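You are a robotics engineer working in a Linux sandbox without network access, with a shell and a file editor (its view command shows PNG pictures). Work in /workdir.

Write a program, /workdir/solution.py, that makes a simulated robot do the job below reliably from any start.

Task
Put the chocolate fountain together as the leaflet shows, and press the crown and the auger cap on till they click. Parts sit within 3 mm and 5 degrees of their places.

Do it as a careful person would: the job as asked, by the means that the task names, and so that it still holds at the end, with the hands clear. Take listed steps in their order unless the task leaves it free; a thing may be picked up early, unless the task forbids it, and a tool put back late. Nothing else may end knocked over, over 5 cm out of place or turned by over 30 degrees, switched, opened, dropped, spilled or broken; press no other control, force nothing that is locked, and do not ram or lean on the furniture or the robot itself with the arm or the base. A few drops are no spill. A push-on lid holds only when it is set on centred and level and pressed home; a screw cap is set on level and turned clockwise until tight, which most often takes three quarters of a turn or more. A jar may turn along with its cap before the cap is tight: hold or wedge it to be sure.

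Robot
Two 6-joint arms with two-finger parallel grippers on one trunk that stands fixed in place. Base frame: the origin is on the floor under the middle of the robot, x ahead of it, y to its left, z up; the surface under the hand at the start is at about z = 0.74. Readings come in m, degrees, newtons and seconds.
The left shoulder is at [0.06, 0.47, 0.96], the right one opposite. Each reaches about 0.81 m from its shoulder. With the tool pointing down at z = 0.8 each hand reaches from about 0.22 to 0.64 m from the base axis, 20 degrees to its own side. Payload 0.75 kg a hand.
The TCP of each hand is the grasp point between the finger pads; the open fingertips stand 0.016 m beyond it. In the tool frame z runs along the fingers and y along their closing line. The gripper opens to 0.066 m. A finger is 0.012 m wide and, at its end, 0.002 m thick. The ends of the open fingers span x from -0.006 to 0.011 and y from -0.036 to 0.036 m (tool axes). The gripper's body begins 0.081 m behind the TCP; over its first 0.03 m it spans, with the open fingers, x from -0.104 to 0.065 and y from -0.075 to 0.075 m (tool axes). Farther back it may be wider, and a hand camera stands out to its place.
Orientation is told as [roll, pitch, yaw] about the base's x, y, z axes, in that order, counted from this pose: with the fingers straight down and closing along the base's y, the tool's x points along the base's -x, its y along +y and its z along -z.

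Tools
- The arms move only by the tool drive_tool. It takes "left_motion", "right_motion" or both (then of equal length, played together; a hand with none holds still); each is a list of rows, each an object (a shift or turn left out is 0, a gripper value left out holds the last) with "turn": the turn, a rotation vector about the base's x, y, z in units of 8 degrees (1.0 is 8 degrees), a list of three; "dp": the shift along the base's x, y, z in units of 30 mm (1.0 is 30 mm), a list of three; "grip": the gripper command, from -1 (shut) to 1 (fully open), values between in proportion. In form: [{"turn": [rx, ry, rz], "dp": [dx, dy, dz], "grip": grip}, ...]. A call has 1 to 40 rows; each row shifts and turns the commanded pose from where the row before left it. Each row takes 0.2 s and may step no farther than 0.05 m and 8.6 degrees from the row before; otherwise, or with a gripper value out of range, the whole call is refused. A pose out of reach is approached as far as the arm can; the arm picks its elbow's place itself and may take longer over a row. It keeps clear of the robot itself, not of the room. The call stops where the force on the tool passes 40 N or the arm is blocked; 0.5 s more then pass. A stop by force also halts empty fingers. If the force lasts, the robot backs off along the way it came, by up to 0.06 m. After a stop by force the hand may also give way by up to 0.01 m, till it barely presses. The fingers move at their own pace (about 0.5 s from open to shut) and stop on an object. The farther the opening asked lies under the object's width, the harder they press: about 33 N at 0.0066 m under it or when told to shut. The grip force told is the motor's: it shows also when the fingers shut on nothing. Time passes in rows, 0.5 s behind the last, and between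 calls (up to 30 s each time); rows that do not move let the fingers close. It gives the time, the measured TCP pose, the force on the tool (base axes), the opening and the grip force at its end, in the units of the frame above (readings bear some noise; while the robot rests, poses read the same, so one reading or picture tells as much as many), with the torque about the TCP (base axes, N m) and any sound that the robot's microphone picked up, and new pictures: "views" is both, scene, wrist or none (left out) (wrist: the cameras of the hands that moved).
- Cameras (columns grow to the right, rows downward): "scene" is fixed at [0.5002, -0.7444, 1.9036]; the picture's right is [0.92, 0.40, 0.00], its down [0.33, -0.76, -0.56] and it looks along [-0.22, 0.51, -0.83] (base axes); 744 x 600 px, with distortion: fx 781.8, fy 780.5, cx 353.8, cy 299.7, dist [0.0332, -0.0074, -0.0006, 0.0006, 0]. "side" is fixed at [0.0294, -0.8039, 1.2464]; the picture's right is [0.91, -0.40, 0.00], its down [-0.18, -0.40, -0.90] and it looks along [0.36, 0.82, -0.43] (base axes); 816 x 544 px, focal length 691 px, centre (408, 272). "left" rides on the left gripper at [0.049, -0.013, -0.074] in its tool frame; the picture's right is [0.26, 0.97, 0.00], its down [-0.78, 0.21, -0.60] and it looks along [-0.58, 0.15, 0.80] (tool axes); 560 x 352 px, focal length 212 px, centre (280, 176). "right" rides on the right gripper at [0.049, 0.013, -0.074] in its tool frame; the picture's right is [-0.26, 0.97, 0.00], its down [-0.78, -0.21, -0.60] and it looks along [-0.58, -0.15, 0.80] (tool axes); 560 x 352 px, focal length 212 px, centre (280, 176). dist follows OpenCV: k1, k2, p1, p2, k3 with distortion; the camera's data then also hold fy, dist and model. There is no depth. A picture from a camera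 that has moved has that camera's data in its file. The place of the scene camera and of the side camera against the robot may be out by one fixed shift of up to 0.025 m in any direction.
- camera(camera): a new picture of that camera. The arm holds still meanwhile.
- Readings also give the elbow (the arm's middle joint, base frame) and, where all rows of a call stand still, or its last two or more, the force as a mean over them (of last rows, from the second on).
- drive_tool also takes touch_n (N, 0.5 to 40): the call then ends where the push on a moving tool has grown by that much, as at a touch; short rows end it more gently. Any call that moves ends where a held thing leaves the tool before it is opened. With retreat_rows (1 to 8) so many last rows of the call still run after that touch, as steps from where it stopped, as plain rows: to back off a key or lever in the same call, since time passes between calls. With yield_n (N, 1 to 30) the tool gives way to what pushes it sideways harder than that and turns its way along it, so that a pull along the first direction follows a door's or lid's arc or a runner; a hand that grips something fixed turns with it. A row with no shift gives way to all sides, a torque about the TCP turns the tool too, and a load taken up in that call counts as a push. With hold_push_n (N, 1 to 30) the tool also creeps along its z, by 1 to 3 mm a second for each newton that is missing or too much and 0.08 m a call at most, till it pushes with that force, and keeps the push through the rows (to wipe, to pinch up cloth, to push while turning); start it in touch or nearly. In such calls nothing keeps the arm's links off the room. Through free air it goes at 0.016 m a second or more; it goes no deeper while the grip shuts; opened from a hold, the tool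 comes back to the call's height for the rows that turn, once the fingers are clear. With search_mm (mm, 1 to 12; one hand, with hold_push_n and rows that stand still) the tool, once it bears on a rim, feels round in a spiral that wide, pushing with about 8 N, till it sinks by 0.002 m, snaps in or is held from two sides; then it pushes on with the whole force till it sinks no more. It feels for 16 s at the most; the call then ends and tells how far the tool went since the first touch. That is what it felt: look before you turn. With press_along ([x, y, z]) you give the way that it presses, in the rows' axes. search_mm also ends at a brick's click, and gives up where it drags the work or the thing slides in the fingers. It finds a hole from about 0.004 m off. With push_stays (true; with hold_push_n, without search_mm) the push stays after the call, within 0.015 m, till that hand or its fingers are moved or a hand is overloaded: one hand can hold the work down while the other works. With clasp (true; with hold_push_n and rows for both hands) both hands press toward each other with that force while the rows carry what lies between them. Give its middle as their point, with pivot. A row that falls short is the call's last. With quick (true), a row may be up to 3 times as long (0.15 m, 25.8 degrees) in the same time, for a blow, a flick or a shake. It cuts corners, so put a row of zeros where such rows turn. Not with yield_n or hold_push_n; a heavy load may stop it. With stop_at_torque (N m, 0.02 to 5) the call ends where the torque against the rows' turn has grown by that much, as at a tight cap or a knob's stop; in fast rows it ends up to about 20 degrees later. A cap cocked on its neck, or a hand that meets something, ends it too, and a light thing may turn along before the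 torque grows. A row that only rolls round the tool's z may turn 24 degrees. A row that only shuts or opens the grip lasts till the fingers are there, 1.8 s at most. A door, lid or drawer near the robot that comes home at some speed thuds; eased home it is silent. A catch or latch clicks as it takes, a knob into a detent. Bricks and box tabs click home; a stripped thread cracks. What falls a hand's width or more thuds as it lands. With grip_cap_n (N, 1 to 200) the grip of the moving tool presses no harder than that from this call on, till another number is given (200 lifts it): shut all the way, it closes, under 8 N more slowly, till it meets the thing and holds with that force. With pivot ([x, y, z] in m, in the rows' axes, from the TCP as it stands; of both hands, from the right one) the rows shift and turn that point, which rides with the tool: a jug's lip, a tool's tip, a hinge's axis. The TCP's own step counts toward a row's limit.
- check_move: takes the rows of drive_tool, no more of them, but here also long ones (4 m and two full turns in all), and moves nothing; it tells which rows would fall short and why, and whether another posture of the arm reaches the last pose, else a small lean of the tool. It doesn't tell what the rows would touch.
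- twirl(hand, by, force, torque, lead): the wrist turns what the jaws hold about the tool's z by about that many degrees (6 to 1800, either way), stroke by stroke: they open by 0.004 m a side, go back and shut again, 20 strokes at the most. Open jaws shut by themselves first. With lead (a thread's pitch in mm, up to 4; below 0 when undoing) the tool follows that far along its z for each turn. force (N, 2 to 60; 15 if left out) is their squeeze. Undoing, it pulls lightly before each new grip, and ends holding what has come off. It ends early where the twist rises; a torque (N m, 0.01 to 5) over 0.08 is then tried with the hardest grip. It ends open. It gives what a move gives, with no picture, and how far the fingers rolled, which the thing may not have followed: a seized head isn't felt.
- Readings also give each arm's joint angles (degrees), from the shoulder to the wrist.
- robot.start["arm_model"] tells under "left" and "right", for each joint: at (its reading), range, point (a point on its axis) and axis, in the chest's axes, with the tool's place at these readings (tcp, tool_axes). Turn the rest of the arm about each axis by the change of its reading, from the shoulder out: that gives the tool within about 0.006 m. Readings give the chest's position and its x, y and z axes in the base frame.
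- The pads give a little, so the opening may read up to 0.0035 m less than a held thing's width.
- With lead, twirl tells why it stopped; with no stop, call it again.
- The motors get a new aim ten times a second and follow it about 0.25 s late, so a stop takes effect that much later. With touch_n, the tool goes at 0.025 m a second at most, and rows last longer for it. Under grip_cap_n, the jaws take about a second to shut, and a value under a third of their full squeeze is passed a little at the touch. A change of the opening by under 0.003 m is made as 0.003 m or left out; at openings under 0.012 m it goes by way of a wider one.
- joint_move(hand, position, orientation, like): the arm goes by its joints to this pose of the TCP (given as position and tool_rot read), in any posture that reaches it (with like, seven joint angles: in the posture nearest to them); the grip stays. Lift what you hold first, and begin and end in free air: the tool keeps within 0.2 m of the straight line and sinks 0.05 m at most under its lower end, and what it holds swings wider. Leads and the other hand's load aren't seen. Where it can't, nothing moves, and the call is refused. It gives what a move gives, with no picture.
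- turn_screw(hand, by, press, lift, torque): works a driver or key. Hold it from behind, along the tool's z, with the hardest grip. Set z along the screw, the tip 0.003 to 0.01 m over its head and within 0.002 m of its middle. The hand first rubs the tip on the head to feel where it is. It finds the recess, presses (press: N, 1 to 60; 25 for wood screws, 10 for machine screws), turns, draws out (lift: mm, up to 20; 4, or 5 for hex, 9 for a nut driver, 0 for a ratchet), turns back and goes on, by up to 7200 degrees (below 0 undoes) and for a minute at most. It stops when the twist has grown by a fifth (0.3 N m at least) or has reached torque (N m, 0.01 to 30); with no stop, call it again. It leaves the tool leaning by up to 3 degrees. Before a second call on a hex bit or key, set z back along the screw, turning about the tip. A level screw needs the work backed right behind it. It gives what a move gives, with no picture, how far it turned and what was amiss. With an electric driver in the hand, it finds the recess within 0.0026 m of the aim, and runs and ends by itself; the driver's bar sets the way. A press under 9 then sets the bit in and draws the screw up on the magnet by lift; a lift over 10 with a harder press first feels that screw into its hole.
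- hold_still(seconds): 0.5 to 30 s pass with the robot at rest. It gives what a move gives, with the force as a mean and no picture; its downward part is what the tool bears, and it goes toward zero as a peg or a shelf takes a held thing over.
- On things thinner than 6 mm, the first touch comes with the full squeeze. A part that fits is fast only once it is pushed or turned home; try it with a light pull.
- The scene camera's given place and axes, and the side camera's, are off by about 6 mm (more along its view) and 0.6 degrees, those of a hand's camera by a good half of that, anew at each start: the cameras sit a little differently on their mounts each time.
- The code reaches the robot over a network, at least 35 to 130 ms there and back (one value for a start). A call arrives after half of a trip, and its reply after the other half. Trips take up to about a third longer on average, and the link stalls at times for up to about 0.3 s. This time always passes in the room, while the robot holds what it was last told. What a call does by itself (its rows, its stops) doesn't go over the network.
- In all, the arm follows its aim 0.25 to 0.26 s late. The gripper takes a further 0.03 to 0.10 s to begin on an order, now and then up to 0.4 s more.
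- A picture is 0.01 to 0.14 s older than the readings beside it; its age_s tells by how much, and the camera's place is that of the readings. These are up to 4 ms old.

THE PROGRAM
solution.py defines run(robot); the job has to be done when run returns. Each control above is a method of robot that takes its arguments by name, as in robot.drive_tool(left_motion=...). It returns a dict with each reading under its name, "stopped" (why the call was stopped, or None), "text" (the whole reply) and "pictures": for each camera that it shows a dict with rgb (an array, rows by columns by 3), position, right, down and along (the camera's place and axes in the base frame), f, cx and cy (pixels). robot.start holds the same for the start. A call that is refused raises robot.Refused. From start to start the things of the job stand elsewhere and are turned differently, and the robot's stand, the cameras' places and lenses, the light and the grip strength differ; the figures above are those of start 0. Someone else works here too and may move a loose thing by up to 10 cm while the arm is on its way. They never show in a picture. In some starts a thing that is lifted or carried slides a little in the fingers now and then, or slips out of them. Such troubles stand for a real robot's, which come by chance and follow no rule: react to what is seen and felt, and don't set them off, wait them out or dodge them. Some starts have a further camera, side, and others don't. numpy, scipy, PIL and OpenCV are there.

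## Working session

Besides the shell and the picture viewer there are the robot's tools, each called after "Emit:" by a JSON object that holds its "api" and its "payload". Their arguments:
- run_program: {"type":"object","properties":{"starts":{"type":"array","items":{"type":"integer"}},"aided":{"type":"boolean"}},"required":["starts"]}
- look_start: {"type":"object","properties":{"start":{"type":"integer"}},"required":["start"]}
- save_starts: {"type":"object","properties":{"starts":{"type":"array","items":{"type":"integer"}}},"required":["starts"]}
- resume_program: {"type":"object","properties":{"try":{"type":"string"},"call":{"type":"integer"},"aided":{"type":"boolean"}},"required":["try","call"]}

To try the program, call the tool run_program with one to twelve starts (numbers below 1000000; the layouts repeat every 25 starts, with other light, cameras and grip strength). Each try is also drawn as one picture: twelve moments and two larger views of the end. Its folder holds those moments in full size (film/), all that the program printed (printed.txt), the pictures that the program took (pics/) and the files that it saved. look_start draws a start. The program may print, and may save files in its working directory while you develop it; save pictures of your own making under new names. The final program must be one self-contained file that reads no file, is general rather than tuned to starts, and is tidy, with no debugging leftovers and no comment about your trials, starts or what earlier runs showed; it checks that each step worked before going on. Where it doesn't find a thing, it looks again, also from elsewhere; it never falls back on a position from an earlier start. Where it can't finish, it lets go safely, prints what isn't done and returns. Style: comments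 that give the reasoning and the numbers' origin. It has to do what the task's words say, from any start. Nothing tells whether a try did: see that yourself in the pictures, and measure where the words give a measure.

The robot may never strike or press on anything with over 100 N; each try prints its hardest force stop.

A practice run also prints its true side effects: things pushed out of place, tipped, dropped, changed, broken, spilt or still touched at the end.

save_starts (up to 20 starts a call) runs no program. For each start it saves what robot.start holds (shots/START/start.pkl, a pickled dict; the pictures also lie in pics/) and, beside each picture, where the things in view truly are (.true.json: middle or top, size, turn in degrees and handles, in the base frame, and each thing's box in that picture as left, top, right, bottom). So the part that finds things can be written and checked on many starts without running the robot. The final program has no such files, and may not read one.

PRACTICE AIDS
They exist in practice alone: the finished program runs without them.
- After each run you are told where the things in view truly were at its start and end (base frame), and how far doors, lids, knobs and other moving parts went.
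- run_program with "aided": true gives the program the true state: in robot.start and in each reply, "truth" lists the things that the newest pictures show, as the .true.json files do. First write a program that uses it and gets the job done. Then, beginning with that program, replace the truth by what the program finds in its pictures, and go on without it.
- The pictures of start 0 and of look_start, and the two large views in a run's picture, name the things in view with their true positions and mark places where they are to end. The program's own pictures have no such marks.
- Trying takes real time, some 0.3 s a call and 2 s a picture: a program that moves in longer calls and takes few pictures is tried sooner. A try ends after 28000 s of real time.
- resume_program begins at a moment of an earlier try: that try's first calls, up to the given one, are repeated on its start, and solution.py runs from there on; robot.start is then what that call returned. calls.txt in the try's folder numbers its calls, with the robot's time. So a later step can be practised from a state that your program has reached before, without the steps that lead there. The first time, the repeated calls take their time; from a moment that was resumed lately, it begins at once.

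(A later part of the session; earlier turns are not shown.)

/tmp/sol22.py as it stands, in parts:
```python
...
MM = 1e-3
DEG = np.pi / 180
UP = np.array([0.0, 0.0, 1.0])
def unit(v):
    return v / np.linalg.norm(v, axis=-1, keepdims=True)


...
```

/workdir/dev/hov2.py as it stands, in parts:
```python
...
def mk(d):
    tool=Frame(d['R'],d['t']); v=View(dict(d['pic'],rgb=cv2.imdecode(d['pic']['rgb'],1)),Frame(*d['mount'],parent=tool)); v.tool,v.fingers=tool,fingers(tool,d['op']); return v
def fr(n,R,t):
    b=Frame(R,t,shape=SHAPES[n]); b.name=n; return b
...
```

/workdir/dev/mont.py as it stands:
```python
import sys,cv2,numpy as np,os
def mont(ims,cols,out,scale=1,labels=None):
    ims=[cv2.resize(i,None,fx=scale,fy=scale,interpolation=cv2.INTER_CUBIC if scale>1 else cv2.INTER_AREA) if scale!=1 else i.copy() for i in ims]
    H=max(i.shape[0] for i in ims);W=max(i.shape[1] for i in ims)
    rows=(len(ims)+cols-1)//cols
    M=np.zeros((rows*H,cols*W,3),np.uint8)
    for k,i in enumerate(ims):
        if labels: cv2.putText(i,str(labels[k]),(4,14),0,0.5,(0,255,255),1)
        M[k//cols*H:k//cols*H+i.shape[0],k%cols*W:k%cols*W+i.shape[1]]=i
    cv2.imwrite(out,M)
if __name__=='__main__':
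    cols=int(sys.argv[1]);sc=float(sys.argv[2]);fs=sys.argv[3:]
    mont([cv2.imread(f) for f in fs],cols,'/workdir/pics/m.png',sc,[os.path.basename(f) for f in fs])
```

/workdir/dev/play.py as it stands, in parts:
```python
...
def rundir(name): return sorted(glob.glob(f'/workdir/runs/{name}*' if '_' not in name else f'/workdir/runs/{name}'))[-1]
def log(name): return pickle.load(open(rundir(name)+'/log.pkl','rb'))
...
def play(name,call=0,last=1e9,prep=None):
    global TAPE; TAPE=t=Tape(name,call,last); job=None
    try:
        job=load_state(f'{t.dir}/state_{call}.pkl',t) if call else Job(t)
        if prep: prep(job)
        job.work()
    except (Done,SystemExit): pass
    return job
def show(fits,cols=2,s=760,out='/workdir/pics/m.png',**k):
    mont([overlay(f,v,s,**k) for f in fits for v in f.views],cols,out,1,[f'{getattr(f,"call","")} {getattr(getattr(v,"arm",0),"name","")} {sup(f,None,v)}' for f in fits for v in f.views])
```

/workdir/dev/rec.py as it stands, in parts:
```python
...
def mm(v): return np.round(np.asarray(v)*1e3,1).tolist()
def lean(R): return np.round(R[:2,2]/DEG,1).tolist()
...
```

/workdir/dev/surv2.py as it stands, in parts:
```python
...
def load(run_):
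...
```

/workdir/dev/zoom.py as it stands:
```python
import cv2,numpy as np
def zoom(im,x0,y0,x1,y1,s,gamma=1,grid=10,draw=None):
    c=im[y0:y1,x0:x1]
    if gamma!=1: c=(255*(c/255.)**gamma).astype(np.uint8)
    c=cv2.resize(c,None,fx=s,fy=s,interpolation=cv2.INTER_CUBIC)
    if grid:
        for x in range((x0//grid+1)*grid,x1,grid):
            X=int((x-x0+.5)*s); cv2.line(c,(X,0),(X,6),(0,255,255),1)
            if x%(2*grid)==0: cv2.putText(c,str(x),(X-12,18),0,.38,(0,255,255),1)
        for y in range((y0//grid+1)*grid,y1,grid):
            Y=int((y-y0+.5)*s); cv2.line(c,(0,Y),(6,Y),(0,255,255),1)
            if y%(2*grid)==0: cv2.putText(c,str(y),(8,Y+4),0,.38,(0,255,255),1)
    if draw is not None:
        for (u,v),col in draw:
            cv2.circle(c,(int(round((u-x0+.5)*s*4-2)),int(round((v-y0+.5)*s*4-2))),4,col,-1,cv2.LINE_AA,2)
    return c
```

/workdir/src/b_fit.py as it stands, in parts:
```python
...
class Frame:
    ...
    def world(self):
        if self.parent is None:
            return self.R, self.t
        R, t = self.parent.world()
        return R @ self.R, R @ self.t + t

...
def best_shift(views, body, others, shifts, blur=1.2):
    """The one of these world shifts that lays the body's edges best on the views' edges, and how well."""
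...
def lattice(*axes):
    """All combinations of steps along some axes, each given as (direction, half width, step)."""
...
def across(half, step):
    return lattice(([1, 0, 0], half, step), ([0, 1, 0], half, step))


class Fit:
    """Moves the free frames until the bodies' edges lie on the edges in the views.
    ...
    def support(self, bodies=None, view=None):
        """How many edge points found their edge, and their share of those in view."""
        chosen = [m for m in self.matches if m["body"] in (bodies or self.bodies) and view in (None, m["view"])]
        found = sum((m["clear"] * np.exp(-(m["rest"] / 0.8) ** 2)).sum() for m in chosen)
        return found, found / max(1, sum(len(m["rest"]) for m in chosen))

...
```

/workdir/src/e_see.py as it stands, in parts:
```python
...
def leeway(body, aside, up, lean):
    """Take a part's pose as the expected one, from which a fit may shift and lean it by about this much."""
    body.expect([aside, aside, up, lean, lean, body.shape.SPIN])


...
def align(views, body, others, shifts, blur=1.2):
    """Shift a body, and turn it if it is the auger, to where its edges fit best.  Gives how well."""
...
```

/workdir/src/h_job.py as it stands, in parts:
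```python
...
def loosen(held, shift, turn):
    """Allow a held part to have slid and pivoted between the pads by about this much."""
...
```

View /workdir/pics/m.png

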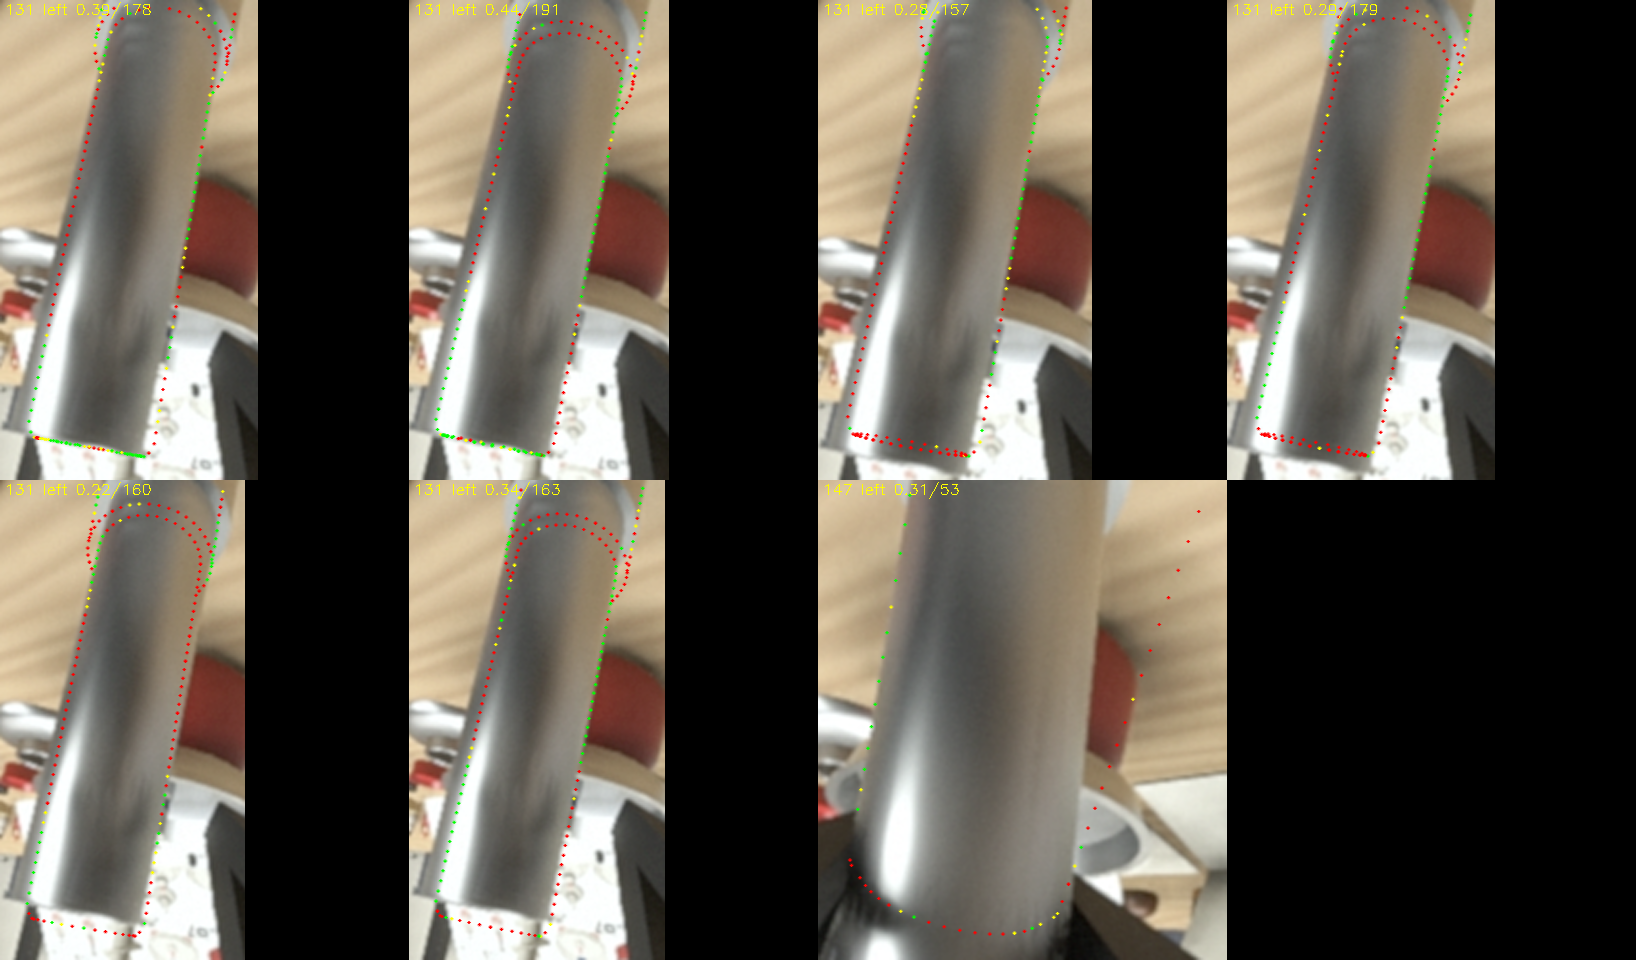

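```bash
cd /workdir; cat dev/hov.py dev/hov2.py | head -80; ls /tmp/hov | wc -l
cat > /tmp/a.py <<'E'
import sys; sys.path.insert(0,'/workdir/dev')
exec(open('/workdir/dev/play.py').read())
C=[]
_fa=find_again
def find_again(view,body,others):
    C.append((view,body,others,body.R.copy(),body.t.copy())); raise Done
for c0,c1 in ((126,133),(193,205)):
    job=play('029_start104',c0,c1)
out=[]
for view,body,others,R,t in C:
    res=[]
    ray=unit((t+.1*UP-view.frame.world()[1])*[1,1,0])
    for d in np.arange(-24,13,4):
      for rise in (-6,0,6):
        body.R,body.t=R,t+d*MM*ray+rise*MM*UP
        sh,sc=best_shift([view],body,others,lattice((np.cross(UP,ray),14*MM,MM)),2.0)
        body.t=body.t+sh
        leeway(body,8*MM,3.5*MM,1.5*DEG); body.t0[2]=t[2]
        f=Fit([view],[body],others,(6,4,3,2,1.5,1.5),size_doubt=.15*MM/body.shape.bound)
        res.append((f.support()[1],d,rise,round(sc,2),mm(body.t+.11*body.R[:,2]-t-.11*UP),lean(body.R),f))
    res.sort(key=lambda r:-r[0])
    for r in res[:8]: print(r[:-1])
    print(ray); out.append(res[0][-1])
show(out,cols=2,s=700)
E
python /tmp/a.py
```

```text
"""hov.py run: collect the hover and first in-hand views of each pick"""
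import sys,os
run_=sys.argv[1]; os.environ['SOL']=f'/workdir/runs/{run_}/solution.py'; os.environ['NOTES']='/dev/null'
exec(open('/workdir/dev/play.py').read())
out=[]; cur={}
_look=Arm.look
def look(s):
    v=_look(s); r=TAPE.L[TAPE.i][2]
    if 'g' in cur:
        g=cur['g']; d=dict(pic=r['pictures'][s.name],R=v.tool.R.copy(),t=v.tool.t.copy(),mount=s.mount,op=s.opening(),read=v.read,off=s.offset.copy(),call=TAPE.i,truth=r.get('truth'))
        if 'hover' not in cur:
            cur.update(hover=d,name=g.body.name,arm=s.name,bR=g.body.R.copy(),bt=g.body.t.copy(),att=g.attitude,h=g.height,others=[(b.name,*b.world()) for b in JOB.room.bodies() if b is not g.body],base=JOB.room.base.t.copy())
        else:
            cur.update(hand=d,hR=JOB.held.R.copy(),ht=JOB.held.t.copy(),fit_t=g.body.t.copy()); raise Done
    return v
Arm.look=look
_pick=Job.pick
def pick(s,g):
    global JOB; JOB=s; cur['g']=g
    try: _pick(s,g)
    except Trouble: cur['fit_t']=g.body.t.copy(); raise Done
Job.pick=pick
def nosurvey(s): raise Done
Job.survey=nosurvey; Job.press=lambda s,step:nosurvey(s)
for c in sorted(int(f.split('_')[-1][:-4]) for f in glob.glob(rundir(run_)+'/state_*.pkl')):
    cur.clear()
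    try: play(run_,c)
    except Exception as e: print(run_,c,'err',repr(e)[:80])
    cur.pop('g',None)
    if 'hover' in cur: out.append(dict(cur))
pickle.dump(out,open(f'/tmp/hov/{run_}.pkl','wb')); print(run_,len(out),flush=True)
import sys,os
exec(open('/workdir/dev/play.py').read())
def mk(d):
    tool=Frame(d['R'],d['t']); v=View(dict(d['pic'],rgb=cv2.imdecode(d['pic']['rgb'],1)),Frame(*d['mount'],parent=tool)); v.tool,v.fingers=tool,fingers(tool,d['op']); return v
def fr(n,R,t):
    b=Frame(R,t,shape=SHAPES[n]); b.name=n; return b
if __name__=='__main__':
  res=[]
  for f in sorted(glob.glob('/tmp/hov/*.pkl')):
    line=[]
    for p in pickle.load(open(f,'rb')):
        if p['bt'][2]>.76 or 'fit_t' not in p: continue
        v=mk(p['hover']); others=[fr(*o) for o in p['others']]; b=fr(p['name'],p['bR'],p['fit_t']); eye=v.frame.world()[1]
        Fit.DEPTH_DOUBT=.003; best=None; scr=isinstance(b.shape,Screw)
        for s in (-.1,-.05,0,.05,.1):
            b.R,b.t=p['bR'],p['fit_t']+s*(p['fit_t']+b.shape.middle-eye)
            align([v],b,others,across(3*MM,1*MM))
            b.expect([8*MM,8*MM,8*MM,1*DEG,1*DEG,.5 if scr else 1e-4])
            F=Fit([v],[b],others,(4,3,2,1.5,1.5)); sh=F.support()[1]
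            if best is None or sh>best[0]: best=sh,b.t.copy(),np.sqrt(F.spread(b)[2,2])
        dz=best[1][2]-p['base'][2]; r=dict(run=f[9:-4],name=p['name'],arm=p['arm'],dz=dz,share=best[0],sd=best[2],moved=best[1]-p['fit_t'],R=v.tool.R,q=p['hover']['read'])
        if 'hand' in p:
            Fit.DEPTH_DOUBT=.003; w=mk(p['hand']); h=fr(p['name'],p['hR'],p['ht']); h.parent=w.tool; loosen(h,4*MM,3*DEG)
            F=Fit([w],[h],[],(8,6,4,3,2,1.5)); r['inhand']=(h.t+p['h']*h.R[:,2])-(p['ht']+p['h']*p['hR'][:,2]); r['hs']=F.support()[1]
        res.append(r); line.append('%s%s %.0f'%(p['name'][:3],p['arm'][0].upper(),dz*1e3))
    print(f[9:-4],' '.join(sorted(line,key=lambda s:s[3])),flush=True)
  pickle.dump(res,open('/tmp/hovres.pkl','wb'))
28
(np.float64(0.7019023117807726), np.int64(-12), 6, np.float64(0.32), [0.6, 5.1, 1.9], [-1.0, -1.1])
(np.float64(0.6924719912937619), np.int64(-8), 0, np.float64(0.44), [1.0, 4.5, 0.7], [-1.1, -1.0])
(np.float64(0.6918740377991589), np.int64(0), 0, np.float64(0.5), [1.0, 4.6, 0.7], [-1.2, -0.9])
(np.float64(0.6914544688126878), np.int64(-4), 0, np.float64(0.48), [1.0, 4.5, 0.7], [-1.1, -1.0])
(np.float64(0.69143061263541), np.int64(-12), 0, np.float64(0.37), [1.0, 4.5, 0.8], [-1.1, -1.0])
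(np.float64(0.671797377005814), np.int64(-4), 6, np.float64(0.41), [0.9, 4.7, 1.1], [-1.1, -1.0])
(np.float64(0.6685132492105527), np.int64(-8), 6, np.float64(0.38), [0.9, 4.7, 1.1], [-1.1, -1.0])
(np.float64(0.49283099168982963), np.int64(-12), -6, np.float64(0.24), [0.9, 5.0, -5.5], [-1.0, -1.1])
[ 0.66614865 -0.745819   -0.        ]
(np.float64(0.7369224242628807), np.int64(-4), 0, np.float64(0.35), [6.8, 0.0, 2.0], [-1.1, -0.7])
(np.float64(0.7263704345564351), np.int64(0), 6, np.float64(0.39), [6.3, 0.8, 2.3], [-1.5, -0.1])
(np.float64(0.7173765857697055), np.int64(8), 0, np.float64(0.44), [6.7, 0.2, 2.1], [-1.2, -0.6])
(np.float64(0.5603743204829926), np.int64(12), -6, np.float64(0.38), [7.0, 0.3, 1.4], [-1.3, -0.2])
(np.float64(0.552146180000324), np.int64(8), 6, np.float64(0.37), [7.0, -0.4, 5.5], [-1.2, -0.6])
(np.float64(0.46616912182236986), np.int64(4), -6, np.float64(0.33), [6.3, 1.0, -4.8], [-1.5, -0.1])
(np.float64(0.4623333982345136), np.int64(0), -6, np.float64(0.3), [6.3, 1.0, -4.5], [-1.4, -0.2])
(np.float64(0.4618143303544993), np.int64(8), -6, np.float64(0.34), [6.9, 0.1, -3.7], [-1.4, -0.4])
[ 0.66390362 -0.74781815 -0.        ]
```

```bash
cd /workdir; ls -la /tmp/hovref.pkl; for r in 029_start10{0,1,2,3,4,5,6,7,8,9} 029_start11{0,1}; do echo $r; done | xargs -P2 -I{} python dev/hov.py {} 2>&1 | tail -12
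cat > dev/hov4.py <<'E'
import sys,os,time,collections
exec(open('/workdir/dev/hov2.py').read().split("if __name__")[0])
def refs():
    out=[]
    for f in sorted(glob.glob('/tmp/hov/*.pkl')):
        for p in pickle.load(open(f,'rb')):
            if p['bt'][2]>.76 or 'fit_t' not in p: continue
            p['run']=f[9:-4]
            if 'hand' in p:
                w=mk(p['hand']); best=None
                for dz in (0,-8,8,-16):
                    h=fr(p['name'],p['hR'],p['ht']+dz*MM*UP); h.parent=w.tool; loosen(h,4*MM,3*DEG)
                    F=Fit([w],[h],[],(8,6,4,3,2,1.5),size_doubt=.003)
                    if best is None or F.support()[1]>best[0]+.03: best=F.support()[1],(h.t+p['h']*h.R[:,2])-(p['ht']+p['h']*p['hR'][:,2])
                p['hs']=best[0]; p['ref']=p['fit_t']+p['hover']['R']@best[1]
            out.append(p)
    return out
if not os.path.exists('/tmp/hovref2.pkl'): pickle.dump(refs(),open('/tmp/hovref2.pkl','wb'))
P=pickle.load(open('/tmp/hovref2.pkl','rb'))
def new(tilt=.5,reaches=(4,3,2,1.5,1.5)):
  def f(v,b,others):
    R,t,tried=b.R,b.t,[]
    for rise,shifts in product((0,-6*MM,6*MM),(across(7*MM,MM),across(21*MM,1.5*MM))):
        b.R,b.t=R,t+rise*UP
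        align([v],b,others,shifts,2.0)
        leeway(b,8*MM,3.5*MM,tilt*DEG); b.t0[2]=t[2]
        sh=Fit([v],[b],others,reaches,size_doubt=.15*MM/b.shape.bound).support()[1]
        tried.append((sh-6*np.linalg.norm(b.t-t),sh,b.R,b.t))
    m,sh,b.R,b.t=max(tried,key=lambda t:t[0]); return m
  return f
def ev(label,f):
    E=collections.defaultdict(list); S=collections.defaultdict(list); bad=[]; t0=time.time()
    for p in P:
        v=mk(p['hover']); others=[fr(*o) for o in p['others']]; b=fr(p['name'],p['bR'],p['bt'])
        sh=f(v,b,others); S[p['name']].append((sh,np.hypot(*b.R[:2,2])/DEG))
        if 'ref' in p and p['hs']>.45:
            e=(b.t+p['h']*b.R[:,2]-p['ref']-p['h']*UP)@p['hover']['R']/MM; E[p['name']].append(e)
            if np.hypot(e[0],e[2])>5 or abs(e[1])>4 or sh<.4: bad.append((p['run'],p['name'],e.round(1).tolist(),round(sh,2)))
        else: bad.append((p['run'],p['name'],'noref',((b.t-p['bt'])/MM).round(1).tolist(),round(sh,2)))
    print('==',label,'%.2fs'%((time.time()-t0)/len(P)))
    for k,e in E.items(): print('  %-12s'%k,len(e),'median',np.median(e,0).round(1),'mad',(1.48*np.median(abs(e-np.median(e,0)),0)).round(1),'max',np.abs(e).max(0).round(1),'merit',np.percentile(np.array(S[k])[:,0],[10,50]).round(2),'lean',np.percentile(np.array(S[k])[:,1],[50,95]).round(1))
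    for b in bad: print('    ',*b)
if __name__=='__main__':
    for a in sys.argv[1:]: ev(a,eval(a))
E
timeout 500 python dev/hov4.py "new()" > /tmp/o1.txt; cat /tmp/o1.txt
```

```text
-rw-r--r-- 1 agent agent 141631476 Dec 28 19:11 /tmp/hovref.pkl
029_start101 10
029_start100 11
029_start102 10
029_start103 11
029_start105 11
029_start104 11
029_start106 10
029_start107 10
029_start108 10
029_start109 10
029_start110 11
029_start111 11
== new() 0.23s
  auger        45 median [ 1.1 -0.1 -0.7] mad [0.9 0.4 0.8] max [5.2 1.1 3.2] merit [0.58 0.66] lean [0.2 0.4]
  tower        42 median [ 0.4 -0.1  0.2] mad [0.7 0.5 0.6] max [2.1 3.  2.6] merit [0.64 0.79] lean [0.2 1.1]
  large tier   36 median [ 0.2  0.2 -0.1] mad [0.3 0.1 0.4] max [1.2 0.6 1.1] merit [0.59 0.72] lean [0.3 0.7]
  spacer       75 median [ 0.6  0.1 -0.2] mad [0.7 0.4 0.7] max [2.6 1.3 1.5] merit [0.65 0.73] lean [0.3 0.5]
  medium tier  36 median [ 0.1  0.2 -0.1] mad [0.6 0.1 0.6] max [1.8 0.6 0.9] merit [0.65 0.73] lean [0.2 0.6]
  small tier   35 median [ 0.3 -0.3 -0. ] mad [0.5 0.4 0.5] max [1.8 1.1 1.5] merit [0.7  0.75] lean [0.2 0.4]
  crown        35 median [0.4 0.2 0. ] mad [0.5 0.1 0.4] max [1.4 0.4 1. ] merit [0.74 0.83] lean [0.2 0.3]
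  cap          34 median [0.4 0.2 0.3] mad [0.4 0.3 0.5] max [1.9 0.9 1.7] merit [0.22 0.86] lean [0.1 0.1]
  bearing      21 median [ 1.7 -0.4 -0.4] mad [0.9 0.8 0.9] max [3.4 1.5 2.5] merit [0.71 0.76] lean [0.1 0.1]
     024_start11 small tier noref [-1.1, 0.5, 1.3] 0.73
     024_start13 large tier noref [1.8, -0.0, -0.7] 0.72
     024_start14 medium tier noref [1.1, 1.3, -0.9] 0.72
     024_start9 tower noref [-2.2, -2.8, 0.9] 0.83
     026_start16 spacer noref [14.1, -7.5, 3.4] -0.01
     026_start21 bearing noref [2.1, -4.2, 0.0] 0.74
     026_start21 bearing noref [1.9, -4.7, -0.2] 0.78
     026_start21 bearing noref [1.4, -4.0, 0.6] 0.72
     026_start21 spacer noref [-9.5, -17.6, 5.5] 0.27
     026_start23 auger [5.2, 0.5, 1.9] 0.58
     026_start23 large tier noref [-5.0, 8.9, 3.7] 0.71
     026_start23 cap noref [10.0, -2.6, 1.9] 0.17
     026_start23 cap noref [4.0, -4.1, -0.7] 0.2
     026_start23 cap noref [3.8, 6.8, 0.5] 0.23
     026_start23 cap noref [5.1, -5.4, -0.6] 0.19
     026_start23 cap noref [6.2, -3.5, 0.3] 0.2
     026_start30 auger noref [0.2, -1.8, -0.9] 0.57
     026_start34 tower [1.1, -0.3, 0.4] 0.34
     027_start27 tower noref [-1.1, -0.3, 1.2] 0.82
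     027_start49 large tier noref [-7.4, -2.6, -2.3] 0.59
     027_start49 large tier noref [-7.5, -2.5, -3.0] 0.56
     027_start49 large tier noref [-8.5, -2.9, -3.1] 0.56
     027_start49 large tier noref [-5.4, -9.5, -7.8] 0.61
     027_start49 large tier noref [-5.6, -10.0, -7.9] 0.58
     027_start49 large tier noref [-5.9, -9.6, -8.1] 0.57
     027_start49 large tier noref [-6.0, -10.1, -8.2] 0.61
     027_start49 large tier noref [-5.8, -9.6, -8.5] 0.59
     029_start100 medium tier noref [-8.3, -7.5, -1.0] -0.03
     029_start103 medium tier noref [-1.6, 0.2, 1.2] 0.07
     029_start104 tower noref [12.9, -1.8, 0.4] 0.36
     029_start110 crown noref [8.0, 8.6, 3.2] 0.08
     029_start111 bearing noref [1.5, -1.4, -1.9] 0.71
```

```bash
cd /workdir; (timeout 500 python dev/hov4.py "new(1.5)" > /tmp/o1.txt &  timeout 500 python dev/hov4.py "new(1.5,(6,4,3,2,1.5,1.5))" > /tmp/o2.txt; wait); cat /tmp/o1.txt /tmp/o2.txt | grep -v "027_start49\|start21 bear"
```

```text
== new(1.5,(6,4,3,2,1.5,1.5)) 0.34s
  auger        45 median [ 1.2 -0.1 -0.9] mad [1.  0.4 1. ] max [5.3 1.1 3.5] merit [0.59 0.66] lean [0.4 1.4]
  tower        42 median [ 0.4 -0.1  0.2] mad [0.7 0.6 0.8] max [2.6 3.1 2.5] merit [0.64 0.79] lean [0.3 1.5]
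  large tier   36 median [ 0.3  0.2 -0.1] mad [0.3 0.1 0.4] max [1.2 0.6 1. ] merit [0.61 0.72] lean [0.4 1.2]
  spacer       75 median [0.5 0.1 0. ] mad [0.7 0.4 0.8] max [2.5 1.3 1.4] merit [0.67 0.74] lean [0.7 1.4]
  medium tier  36 median [ 0.1  0.2 -0.1] mad [0.6 0.2 0.6] max [1.8 0.7 0.9] merit [0.66 0.73] lean [0.3 0.8]
  small tier   35 median [ 0.3 -0.3  0. ] mad [0.5 0.4 0.5] max [1.7 1.1 1.6] merit [0.71 0.75] lean [0.3 0.8]
  crown        35 median [0.4 0.2 0.1] mad [0.5 0.1 0.4] max [1.4 0.4 1.1] merit [0.74 0.83] lean [0.3 0.6]
  cap          34 median [0.4 0.2 0.2] mad [0.4 0.3 0.4] max [1.8 0.9 1.7] merit [0.25 0.87] lean [0.4 0.6]
  bearing      21 median [ 1.6 -0.5 -0.2] mad [0.9 0.9 0.8] max [3.3 1.5 2. ] merit [0.71 0.77] lean [0.5 0.6]
     024_start11 small tier noref [-1.1, 0.4, 1.3] 0.73
     024_start13 large tier noref [1.9, -0.0, -0.7] 0.72
     024_start14 medium tier noref [1.2, 1.3, -0.9] 0.72
     024_start9 tower noref [-2.1, -2.9, 0.8] 0.83
     026_start16 spacer noref [12.9, -6.4, 5.4] 0.0
     026_start21 spacer noref [-9.1, -18.0, 5.2] 0.31
     026_start23 auger [5.3, 0.5, 1.8] 0.58
     026_start23 large tier noref [-4.9, 9.0, 3.7] 0.71
     026_start23 cap noref [6.0, -4.4, -0.2] 0.15
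     026_start23 cap noref [2.0, -2.0, 1.7] 0.19
     026_start23 cap noref [17.0, 12.6, -1.7] 0.26
     026_start23 cap noref [6.2, -4.0, -1.2] 0.19
     026_start23 cap noref [3.5, -2.9, 1.8] 0.17
     026_start30 auger noref [0.3, -2.0, -0.5] 0.59
     027_start27 tower noref [-1.0, -0.3, 1.2] 0.82
     029_start100 medium tier noref [-6.6, -7.2, -2.2] -0.02
     029_start103 medium tier noref [-1.1, 0.7, 0.9] 0.07
     029_start104 tower noref [13.3, -1.6, 0.4] 0.39
     029_start110 crown noref [3.9, 6.2, 7.1] 0.13
     029_start111 bearing noref [0.9, -1.0, -1.5] 0.71
```

```bash
cd /workdir; python - <<'E'
s=open('dev/hov4.py').read()
s=s.replace("def new(tilt=.5,reaches=(4,3,2,1.5,1.5)):","def new(tilt=.5,reaches=(4,3,2,1.5,1.5),mode=0):")
s=s.replace("product((0,-6*MM,6*MM),(across(7*MM,MM),across(21*MM,1.5*MM)))","product((0,-6*MM,6*MM),[(across(7*MM,MM),across(21*MM,1.5*MM)),(lattice((v.frame.world()[0][:,0],10*MM,MM)),across(7*MM,MM),across(21*MM,1.5*MM))][mode])")
open('dev/hov4.py','w').write(s)
E
timeout 560 python dev/hov4.py "new(1.5,(6,4,3,2,1.5,1.5),1)"  | grep -v "027_start49\|start21 bear"
```

```text
== new(1.5,(6,4,3,2,1.5,1.5),1) 0.26s
  auger        45 median [ 1.2 -0.1 -0.9] mad [1.1 0.4 0.9] max [4.5 1.1 3.7] merit [0.59 0.66] lean [0.4 1.2]
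  tower        42 median [ 0.5 -0.1  0.2] mad [0.7 0.6 0.7] max [2.9 3.1 2.5] merit [0.68 0.79] lean [0.3 1.5]
  large tier   36 median [ 0.3  0.2 -0.1] mad [0.3 0.1 0.4] max [1.2 0.6 1. ] merit [0.61 0.72] lean [0.4 1.2]
  spacer       75 median [0.5 0.1 0. ] mad [0.7 0.4 0.8] max [2.5 1.3 1.4] merit [0.67 0.74] lean [0.7 1.4]
  medium tier  36 median [ 0.1  0.2 -0.1] mad [0.6 0.2 0.6] max [1.8 0.7 0.9] merit [0.66 0.73] lean [0.3 0.9]
  small tier   35 median [ 0.3 -0.3  0. ] mad [0.5 0.4 0.5] max [1.7 1.1 1.6] merit [0.71 0.75] lean [0.3 0.8]
  crown        35 median [0.4 0.2 0.1] mad [0.5 0.1 0.4] max [1.4 0.4 1.1] merit [0.74 0.83] lean [0.3 0.6]
  cap          34 median [0.4 0.2 0.2] mad [0.4 0.3 0.5] max [1.8 0.9 1.7] merit [0.25 0.87] lean [0.4 0.6]
  bearing      21 median [ 1.6 -0.5 -0.2] mad [0.9 0.9 0.8] max [3.3 1.5 2. ] merit [0.71 0.77] lean [0.5 0.6]
     024_start11 small tier noref [-1.1, 0.4, 1.3] 0.73
     024_start13 large tier noref [1.9, -0.0, -0.7] 0.72
     024_start14 medium tier noref [1.2, 1.3, -0.9] 0.72
     024_start9 tower noref [-2.1, -2.9, 0.8] 0.83
     026_start16 spacer noref [12.9, -6.4, 5.4] 0.0
     026_start21 spacer noref [-9.1, -18.0, 5.2] 0.31
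     026_start23 large tier noref [-4.9, 9.0, 3.7] 0.71
     026_start23 cap noref [-5.4, 0.7, -0.9] 0.16
     026_start23 cap noref [2.0, -2.0, 1.7] 0.19
     026_start23 cap noref [17.0, 12.6, -1.7] 0.26
     026_start23 cap noref [6.2, -4.0, -1.2] 0.19
     026_start23 cap noref [3.5, -2.9, 1.8] 0.17
     026_start24 auger [4.5, -0.7, 3.6] 0.71
     026_start30 auger noref [0.3, -2.0, -0.5] 0.59
     027_start27 tower noref [-1.0, -0.3, 1.2] 0.82
     029_start100 medium tier noref [-6.6, -7.2, -2.2] -0.02
     029_start103 medium tier noref [-0.6, 0.7, 0.7] 0.07
     029_start104 tower noref [3.2, 6.4, 0.8] 0.65
     029_start110 crown noref [3.9, 6.2, 7.1] 0.13
     029_start111 bearing noref [0.9, -1.0, -1.5] 0.71
```

```bash
cd /workdir; for d in runs/029_* runs/027_* runs/026_*; do grep -v "in hand" $d/notes.txt | grep -A3 "pick bearing" | grep -v "^--" | awk -v d=${d#runs/} '/pick/{printf "%s %s %s ", d,$3,$5} /hover/{printf "hov %s ",$5} /down/{print $0}'; done | cut -c1-150; echo; for d in runs/029_*; do grep -v "in hand" $d/notes.txt | grep -A3 "pick spacer" | grep -v "^--" | awk -v d=${d#runs/} '/pick/{printf "%s %s %s ", d,$3,$5} /hover/{printf "hov %s ",$5} /down/{print $0}'; done | cut -c1-150
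```

```text
029_start100 left [40.0, hov -1.6]     down z 6 [-1.8, -1.4, 2.5] F [-12.4, 8.2, 15.1]
029_start101 right [35.0, hov -0.6]     down z 7 [-1.5, 0.5, 2.2] F [-3.6, -5.5, 8.1]
029_start102 left [35.0, hov -1.3]     down z 7 [-0.8, -0.4, 0.3] F [-8.2, 4.1, 8.4]
029_start103 left [35.0, hov -0.2]     down z 8 [-1.0, -0.1, 1.0] F [-8.7, 4.2, 8.4]
029_start104 left [40.0, hov 1.4]     down z 9 [-0.2, -2.1, 1.9] F [-8.7, 2.4, 8.4]
029_start105 right [50.0, hov -1.3]     down z 7 [-1.4, 2.2, 1.4] F [-5.1, -12.0, 6.4]
029_start106 right [5.0, hov -1.2]     down z 7 [-0.0, 1.3, 0.7] F [0.7, 1.5, 2.6]
029_start107 left [35.0, hov -2.1]     down z 6 [-5.6, -7.4, 1.8] F [-13.0, 8.3, 22.8]
029_start108 right [30.0, hov -0.4]     down z 8 [0.9, 1.9, 1.0] F [-4.3, -9.2, 4.2]
029_start109 right [25.0, hov -0.1]     down z 8 [0.4, 1.6, 0.2] F [-4.2, -7.8, 3.0]
029_start110 left [30.0, hov 0.0]     down z 8 [-1.0, -0.8, 1.4] F [-5.8, 9.2, 9.7]
029_start111 left [35.0, hov -1.9]     down z 6 [-1.2, 2.8, 3.9] F [-15.9, 13.7, 28.0]
029_start111 left [35.0, hov -1.3]     down z 7 [-0.5, 0.2, 2.0] F [-11.3, 9.3, 18.2]
027_start27 left [35.0, hov -0.2]     down z 8 [-1.7, -1.4, -1.2] F [-4.1, 2.6, 4.2]
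027_start46 left [30.0, hov -0.2]     down z 8 [0.1, 0.4, -0.0] F [-4.2, 4.6, 4.0]
027_start49 left [30.0, hov -0.0]     down z 8 [0.3, 0.2, 0.1] F [-4.8, 7.0, 6.4]
027_start55 left [40.0, hov -0.5]     down z 7 [0.2, 0.3, 0.1] F [-3.7, 6.5, 4.0]
026_start16 left [30.0, hov -0.1] 026_start17 right [30.0, hov -0.0] 026_start19 left [55.0, hov -0.3] 026_start21 left [30.0, hov -0.0] 026_start21 l

029_start100 right [35.0, hov -2.1]     down z 6 [1.5, -1.6, 0.8] F [-5.3, -7.2, 10.6]
029_start100 left [40.0, hov -0.4]     down z 8 [2.0, 2.0, 0.6] F [-5.1, 10.5, 15.8]
029_start101 left [45.0, hov -1.4]     down z 7 [-0.7, -3.1, 0.3] F [-8.3, 7.7, 9.4]
029_start101 right [30.0, hov -2.1]     down z 6 [0.5, 0.8, -0.1] F [-5.2, -0.1, 9.2]
029_start102 right [35.0, hov -1.8]     down z 7 [-0.0, 0.6, -0.1] F [-2.6, -2.9, 4.2]
029_start102 right [45.0, hov -1.2]     down z 7 [0.8, -0.3, -0.3] F [-5.6, -9.6, 8.3]
029_start103 left [40.0, hov -2.2]     down z 6 [-0.7, -0.5, 0.5] F [-10.2, 1.5, 10.7]
029_start103 right [40.0, hov -0.9]     down z 8 [1.1, -1.0, 0.9] F [-2.5, -2.9, 4.7]
029_start104 left [40.0, hov -1.4]     down z 7 [-1.8, -0.5, 0.8] F [-8.5, 6.4, 12.5]
029_start104 right [40.0, hov -2.3]     down z 6 [-0.1, 0.9, -0.0] F [-4.1, -1.6, 3.9]
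029_start105 right [10.0, hov -1.9]     down z 7 [0.2, 0.3, -0.2] F [1.4, -0.7, 3.5]
029_start105 right [35.0, hov -2.8]     down z 6 [-0.3, -0.4, 1.0] F [-3.7, -0.9, 4.3]
029_start105 left [30.0, hov -2.1]     down z 6 [-0.4, 0.2, 0.2] F [-6.3, 6.0, 11.5]
029_start105 left [50.0, hov -2.0]     down z 7 [-0.2, 1.5, 0.2] F [-4.1, 3.7, 4.5]
029_start106 left [40.0, hov 0.3]     down z 9 [-1.4, 0.1, -0.4] F [-6.6, 7.3, 10.5]
029_start106 right [25.0, hov -0.2]     down z 8 [-0.7, -0.4, 0.4] F [-2.8, 0.5, 4.9]
029_start107 left [35.0, hov -1.0]     down z 8 [-1.0, 0.6, 0.3] F [-3.8, 5.6, 8.8]
029_start107 right [40.0, hov -0.3]     down z 8 [1.5, -1.0, 0.0] F [-4.5, -8.3, 8.9]
029_start108 left [40.0, hov -1.3]     down z 7 [0.3, 1.2, 0.0] F [-6.6, 3.1, 7.2]
029_start108 left [40.0, hov -1.3]     down z 7 [1.5, -0.2, -0.1] F [-4.2, 10.2, 3.2]
029_start109 left [45.0, hov -1.3]     down z 7 [-0.6, -1.0, 1.4] F [-3.5, 3.4, 3.0]
029_start109 right [35.0, hov 0.2]     down z 9 [0.7, -0.8, -0.1] F [-4.3, -0.7, 4.4]
029_start110 right [40.0, hov -1.3]     down z 7 [0.6, 1.7, 1.8] F [-4.8, -1.2, 3.0]
029_start110 left [20.0, hov -0.6]     down z 8 [-1.0, -2.0, -0.2] F [-6.1, 1.4, 13.3]
029_start111 right [45.0, hov -2.0]     down z 6 [1.7, -0.8, -0.1] F [-4.0, -3.2, 3.3]
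029_start111 right [45.0, hov -1.9]     down z 7 [0.8, -0.1, 0.6] F [-2.4, -4.8, 3.3]
```

```bash
cd /workdir; grep -A8 "pick bearing" runs/029_start107/notes.txt | cut -c1-200; cat > /tmp/a.py <<'E'
import sys; sys.path.insert(0,'/workdir/dev')
exec(open('/workdir/dev/play.py').read())
for run_ in ('029_start107','029_start111'):
  L=log(run_)
  import re
  c=int(re.search(r'call (\d+)\] t=\d+ bearing',open(rundir(run_)+'/notes.txt').read()).group(1))
  for i in range(c,min(c+14,len(L))):
    n,k,r=L[i]
    print(i,n,len(k.get('left_motion',[])),r.get('left_joint angles'),r.get('left_position'),r.get('left_force'),r.get('left_grip_width'),[ (t['centre'],t.get('tilt')) for t in r.get('truth',[]) if 'bearing' in t['name']])
E
python /tmp/a.py
```

```text
  pick bearing left 8.0 [35.0, 0.0, 0.0] room 21.6 at [333.3, 336.3, 740.0]
  hover moved [1.6, -2.9, -2.1] 0.79/74
    settle z 12 x5 [-3.4, -7.9, 0.2]
    down z 6 [-5.6, -7.4, 1.8] F [-13.0, 8.3, 22.8]
  in hand [-1.8, 0.7, -0.9] turn [0.0, 0.6, 0.2] 0.80 w 25.4
    lowering gap 17.2 [36.0, 1.0, 0.0]
  in hand [-0.2, -0.0, 0.3] turn [0.2, -0.1, -0.1] 0.75 w 25.4
  see  [2.1, 6.0, 109.6] [-2.4, -2.8] true [2.0, 6.0, 109.0] tilt 4 0.75/92 0.74/18 | fountain 0.82/320 0.75/391 inn [0.5, 1.3, -0.9] [-0.4, -0.6, -1.1]
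    settle z 108 x2 [0.5, 1.7, 1.3]
37 drive_tool 0 [15.0, -26.4, 0.0, 112.8, 0.0, 92.9, -0.1] [0.2744, 0.4126, 1.0748] [1.1, 0.8, -1.3] 0.066 [([0.337, 0.331, 0.744], 0)]
38 drive_tool 20 [24.8, -23.3, 0.0, 154.9, 2.7, 12.6, -3.3] [0.3107, 0.3518, 0.8978] [0.5, -0.9, 4.0] 0.0451 [([0.337, 0.331, 0.744], 0)]
39 joint_move 0 [25.2, -17.1, 0.0, 157.3, 3.3, 4.0, -3.3] [0.3109, 0.3508, 0.872] [1.9, -0.9, 4.0] 0.0451 [([0.337, 0.331, 0.744], 0)]
40 joint_move 0 [25.3, -10.3, 0.0, 159.1, -0.6, -4.6, 0.7] [0.3107, 0.3513, 0.8472] [1.5, 0.1, 3.5] 0.0451 [([0.337, 0.331, 0.744], 0)]
41 joint_move 0 [25.2, -2.3, 0.0, 160.0, -0.7, -13.6, 0.6] [0.3112, 0.3511, 0.8227] [1.5, 0.4, 4.9] 0.0451 [([0.337, 0.331, 0.744], 0)]
42 drive_tool 1 [25.1, 5.4, 0.0, 160.9, -1.0, -22.2, 0.5] [0.3092, 0.3518, 0.7997] [0.9, -1.7, 3.9] 0.0451 [([0.337, 0.331, 0.744], 0)]
43 camera 0 None None None None [([0.337, 0.331, 0.744], 0)]
44 drive_tool 9 [25.8, 19.4, 0.0, 154.5, 0.0, -30.3, 0.3] [0.336, 0.3367, 0.7643] [-2.3, 1.9, 3.9] 0.0451 [([0.337, 0.331, 0.744], 0)]
45 drive_tool 6 [25.8, 18.8, 0.0, 155.1, 0.0, -30.3, 0.2] [0.3337, 0.3378, 0.7659] [-2.6, 1.5, 5.8] 0.0451 [([0.337, 0.331, 0.744], 0)]
46 drive_tool 6 [25.8, 19.1, 0.0, 154.8, 0.0, -30.4, 0.2] [0.3343, 0.3374, 0.7648] [-3.0, 1.4, 4.5] 0.0451 [([0.337, 0.331, 0.744], 0)]
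47 drive_tool 6 [25.8, 18.5, 0.0, 154.7, 0.1, -29.7, 0.2] [0.3355, 0.337, 0.7673] [-3.1, 1.6, 4.0] 0.0451 [([0.337, 0.331, 0.744], 0)]
48 drive_tool 6 [25.9, 18.6, 0.0, 154.8, 0.1, -29.9, 0.2] [0.3351, 0.3372, 0.7667] [-2.0, 1.9, 5.3] 0.0451 [([0.337, 0.331, 0.744], 0)]
49 drive_tool 2 [25.9, 20.1, 0.0, 154.2, 0.2, -30.9, 0.1] [0.3369, 0.3361, 0.7621] [-13.0, 8.3, 22.8] 0.0446 [([0.337, 0.331, 0.744], 0)]
50 drive_tool 3 [27.1, 20.4, 0.0, 154.0, 0.0, -31.3, 0.1] [0.3351, 0.329, 0.7621] [-8.4, 1.4, 15.5] 0.0254 [([0.33, 0.316, 0.744], 0)]
66 drive_tool 0 [14.4, -26.3, 0.0, 113.7, -0.2, 94.0, 0.2] [0.2686, 0.4172, 1.0691] [1.4, -1.2, -0.1] 0.0659 [([0.327, 0.2, 0.744], 0)]
67 drive_tool 22 [44.4, -7.3, 0.0, 140.9, 1.3, 13.4, -1.3] [0.3075, 0.2262, 0.8907] [0.6, -0.8, 3.0] 0.0449 [([0.327, 0.2, 0.744], 0)]
68 joint_move 0 [44.5, -2.7, 0.0, 142.2, 1.1, 7.4, -1.1] [0.3088, 0.2245, 0.867] [0.7, 0.4, 3.2] 0.0449 [([0.327, 0.2, 0.744], 0)]
69 joint_move 0 [44.7, 2.2, 0.0, 143.5, 1.3, 1.2, -1.4] [0.3084, 0.2242, 0.8424] [0.7, -0.1, 3.4] 0.0449 [([0.327, 0.2, 0.744], 0)]
70 joint_move 0 [44.4, 7.6, 0.0, 144.3, -1.6, -5.0, 1.6] [0.3092, 0.2251, 0.8176] [1.7, -1.0, 3.5] 0.0449 [([0.327, 0.2, 0.744], 0)]
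71 joint_move 0 [44.4, 13.4, 0.0, 144.5, -1.0, -11.1, 0.6] [0.3092, 0.225, 0.7927] [0.2, -0.6, 3.5] 0.0449 [([0.327, 0.2, 0.744], 0)]
72 camera 0 None None None None [([0.327, 0.2, 0.744], 0)]
73 drive_tool 9 [44.4, 23.1, 0.0, 139.0, -0.2, -15.7, -0.1] [0.3283, 0.207, 0.7608] [-1.6, 3.2, 4.4] 0.0449 [([0.327, 0.2, 0.744], 0)]
74 drive_tool 6 [44.6, 23.2, 0.0, 139.1, 0.6, -15.6, -0.5] [0.3264, 0.2076, 0.7596] [-2.2, 1.9, 4.1] 0.0449 [([0.327, 0.2, 0.744], 0)]
75 drive_tool 2 [44.6, 23.9, 0.0, 138.9, 0.5, -16.2, -0.3] [0.3273, 0.2071, 0.7569] [-15.9, 13.7, 28.0] 0.0449 [([0.327, 0.2, 0.744], 0)]
76 drive_tool 3 [44.4, 24.3, 0.0, 138.5, 1.8, -16.6, -1.7] [0.3313, 0.2069, 0.7568] [3.5, -2.9, -3.2] 0.0337 [([0.333, 0.204, 0.744], 0)]
77 drive_tool 0 [44.4, 24.3, 0.0, 138.5, 1.9, -16.6, -1.8] [0.3313, 0.207, 0.7568] [2.3, -2.1, -3.1] 0.0339 [([0.333, 0.204, 0.744], 0)]
78 joint_move 0 [44.4, 24.2, 0.0, 138.5, 1.9, -16.6, -1.8] [0.3313, 0.2071, 0.7568] [1.9, -2.1, -1.6] 0.0339 [([0.333, 0.204, 0.744], 0)]
79 drive_tool 3 [44.9, 24.1, 0.0, 138.6, -0.2, -16.6, -0.4] [0.3275, 0.2035, 0.7576] [0.9, -4.5, -0.4] 0.0515 [([0.333, 0.204, 0.744], 0)]
```

```bash
cd /workdir; for r in 100 101 104 107 111; do grep -m1 -o "offsets.*" runs/029_start$r/notes.txt; grep -A2 "pick bearing" runs/029_start$r/notes.txt | grep -m2 "pick\|settle" | cut -c1-70; done; echo; cat runs/029_*/notes.txt | grep -A2 "  pick" | grep settle | awk '{print $4}' | sort | uniq -c
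```

```text
offsets [[0.9, -0.4, 0.1, -2.0, 0.8, 1.7], [-0.2, -0.3, 0.2, 0.7, -0.5, 2.4]]
  pick bearing left 8.0 [40.0, 0.0, 30.0] room 13.4 at [425.1, 182.9, 
    settle z 12 x3 [-0.4, -0.5, -0.5]
offsets [[-1.8, -0.2, 0.3, 2.5, -2.0, -0.4], [0.6, 0.3, -0.2, -2.5, 1.7, -3.4]]
  pick bearing right 8.0 [35.0, 0.0, 0.0] room 31.5 at [332.2, -169.2,
    settle z 14 x2 [-0.5, 1.7, 0.3]
offsets [[-1.2, -0.3, -0.0, 1.5, -2.1, -1.4], [-1.0, 0.2, -0.3, 0.9, 1.5, 1.6]]
  pick bearing left 8.0 [40.0, 0.0, 30.0] room 9.0 at [550.9, 270.6, 7
    settle z 15 x1 [1.0, -0.8, 1.2]
offsets [[-1.0, -0.0, 0.2, 4.1, 1.3, 0.7], [-1.2, -0.3, -0.1, 5.0, -0.2, -1.2]]
  pick bearing left 8.0 [35.0, 0.0, 0.0] room 21.6 at [333.3, 336.3, 7
    settle z 12 x5 [-3.4, -7.9, 0.2]
offsets [[-0.3, -0.5, 0.1, -0.2, -1.3, -5.5], [-1.7, -0.1, -0.3, 2.3, 1.9, -1.5]]
  pick bearing left 8.0 [35.0, 0.0, 0.0] room 28.7 at [330.4, 197.6, 7
    settle z 12 x2 [0.9, 0.2, 0.4]

     72 x1
      1 x19
     27 x2
      1 x28
      9 x3
      6 x4
      9 x5
      3 x9
```

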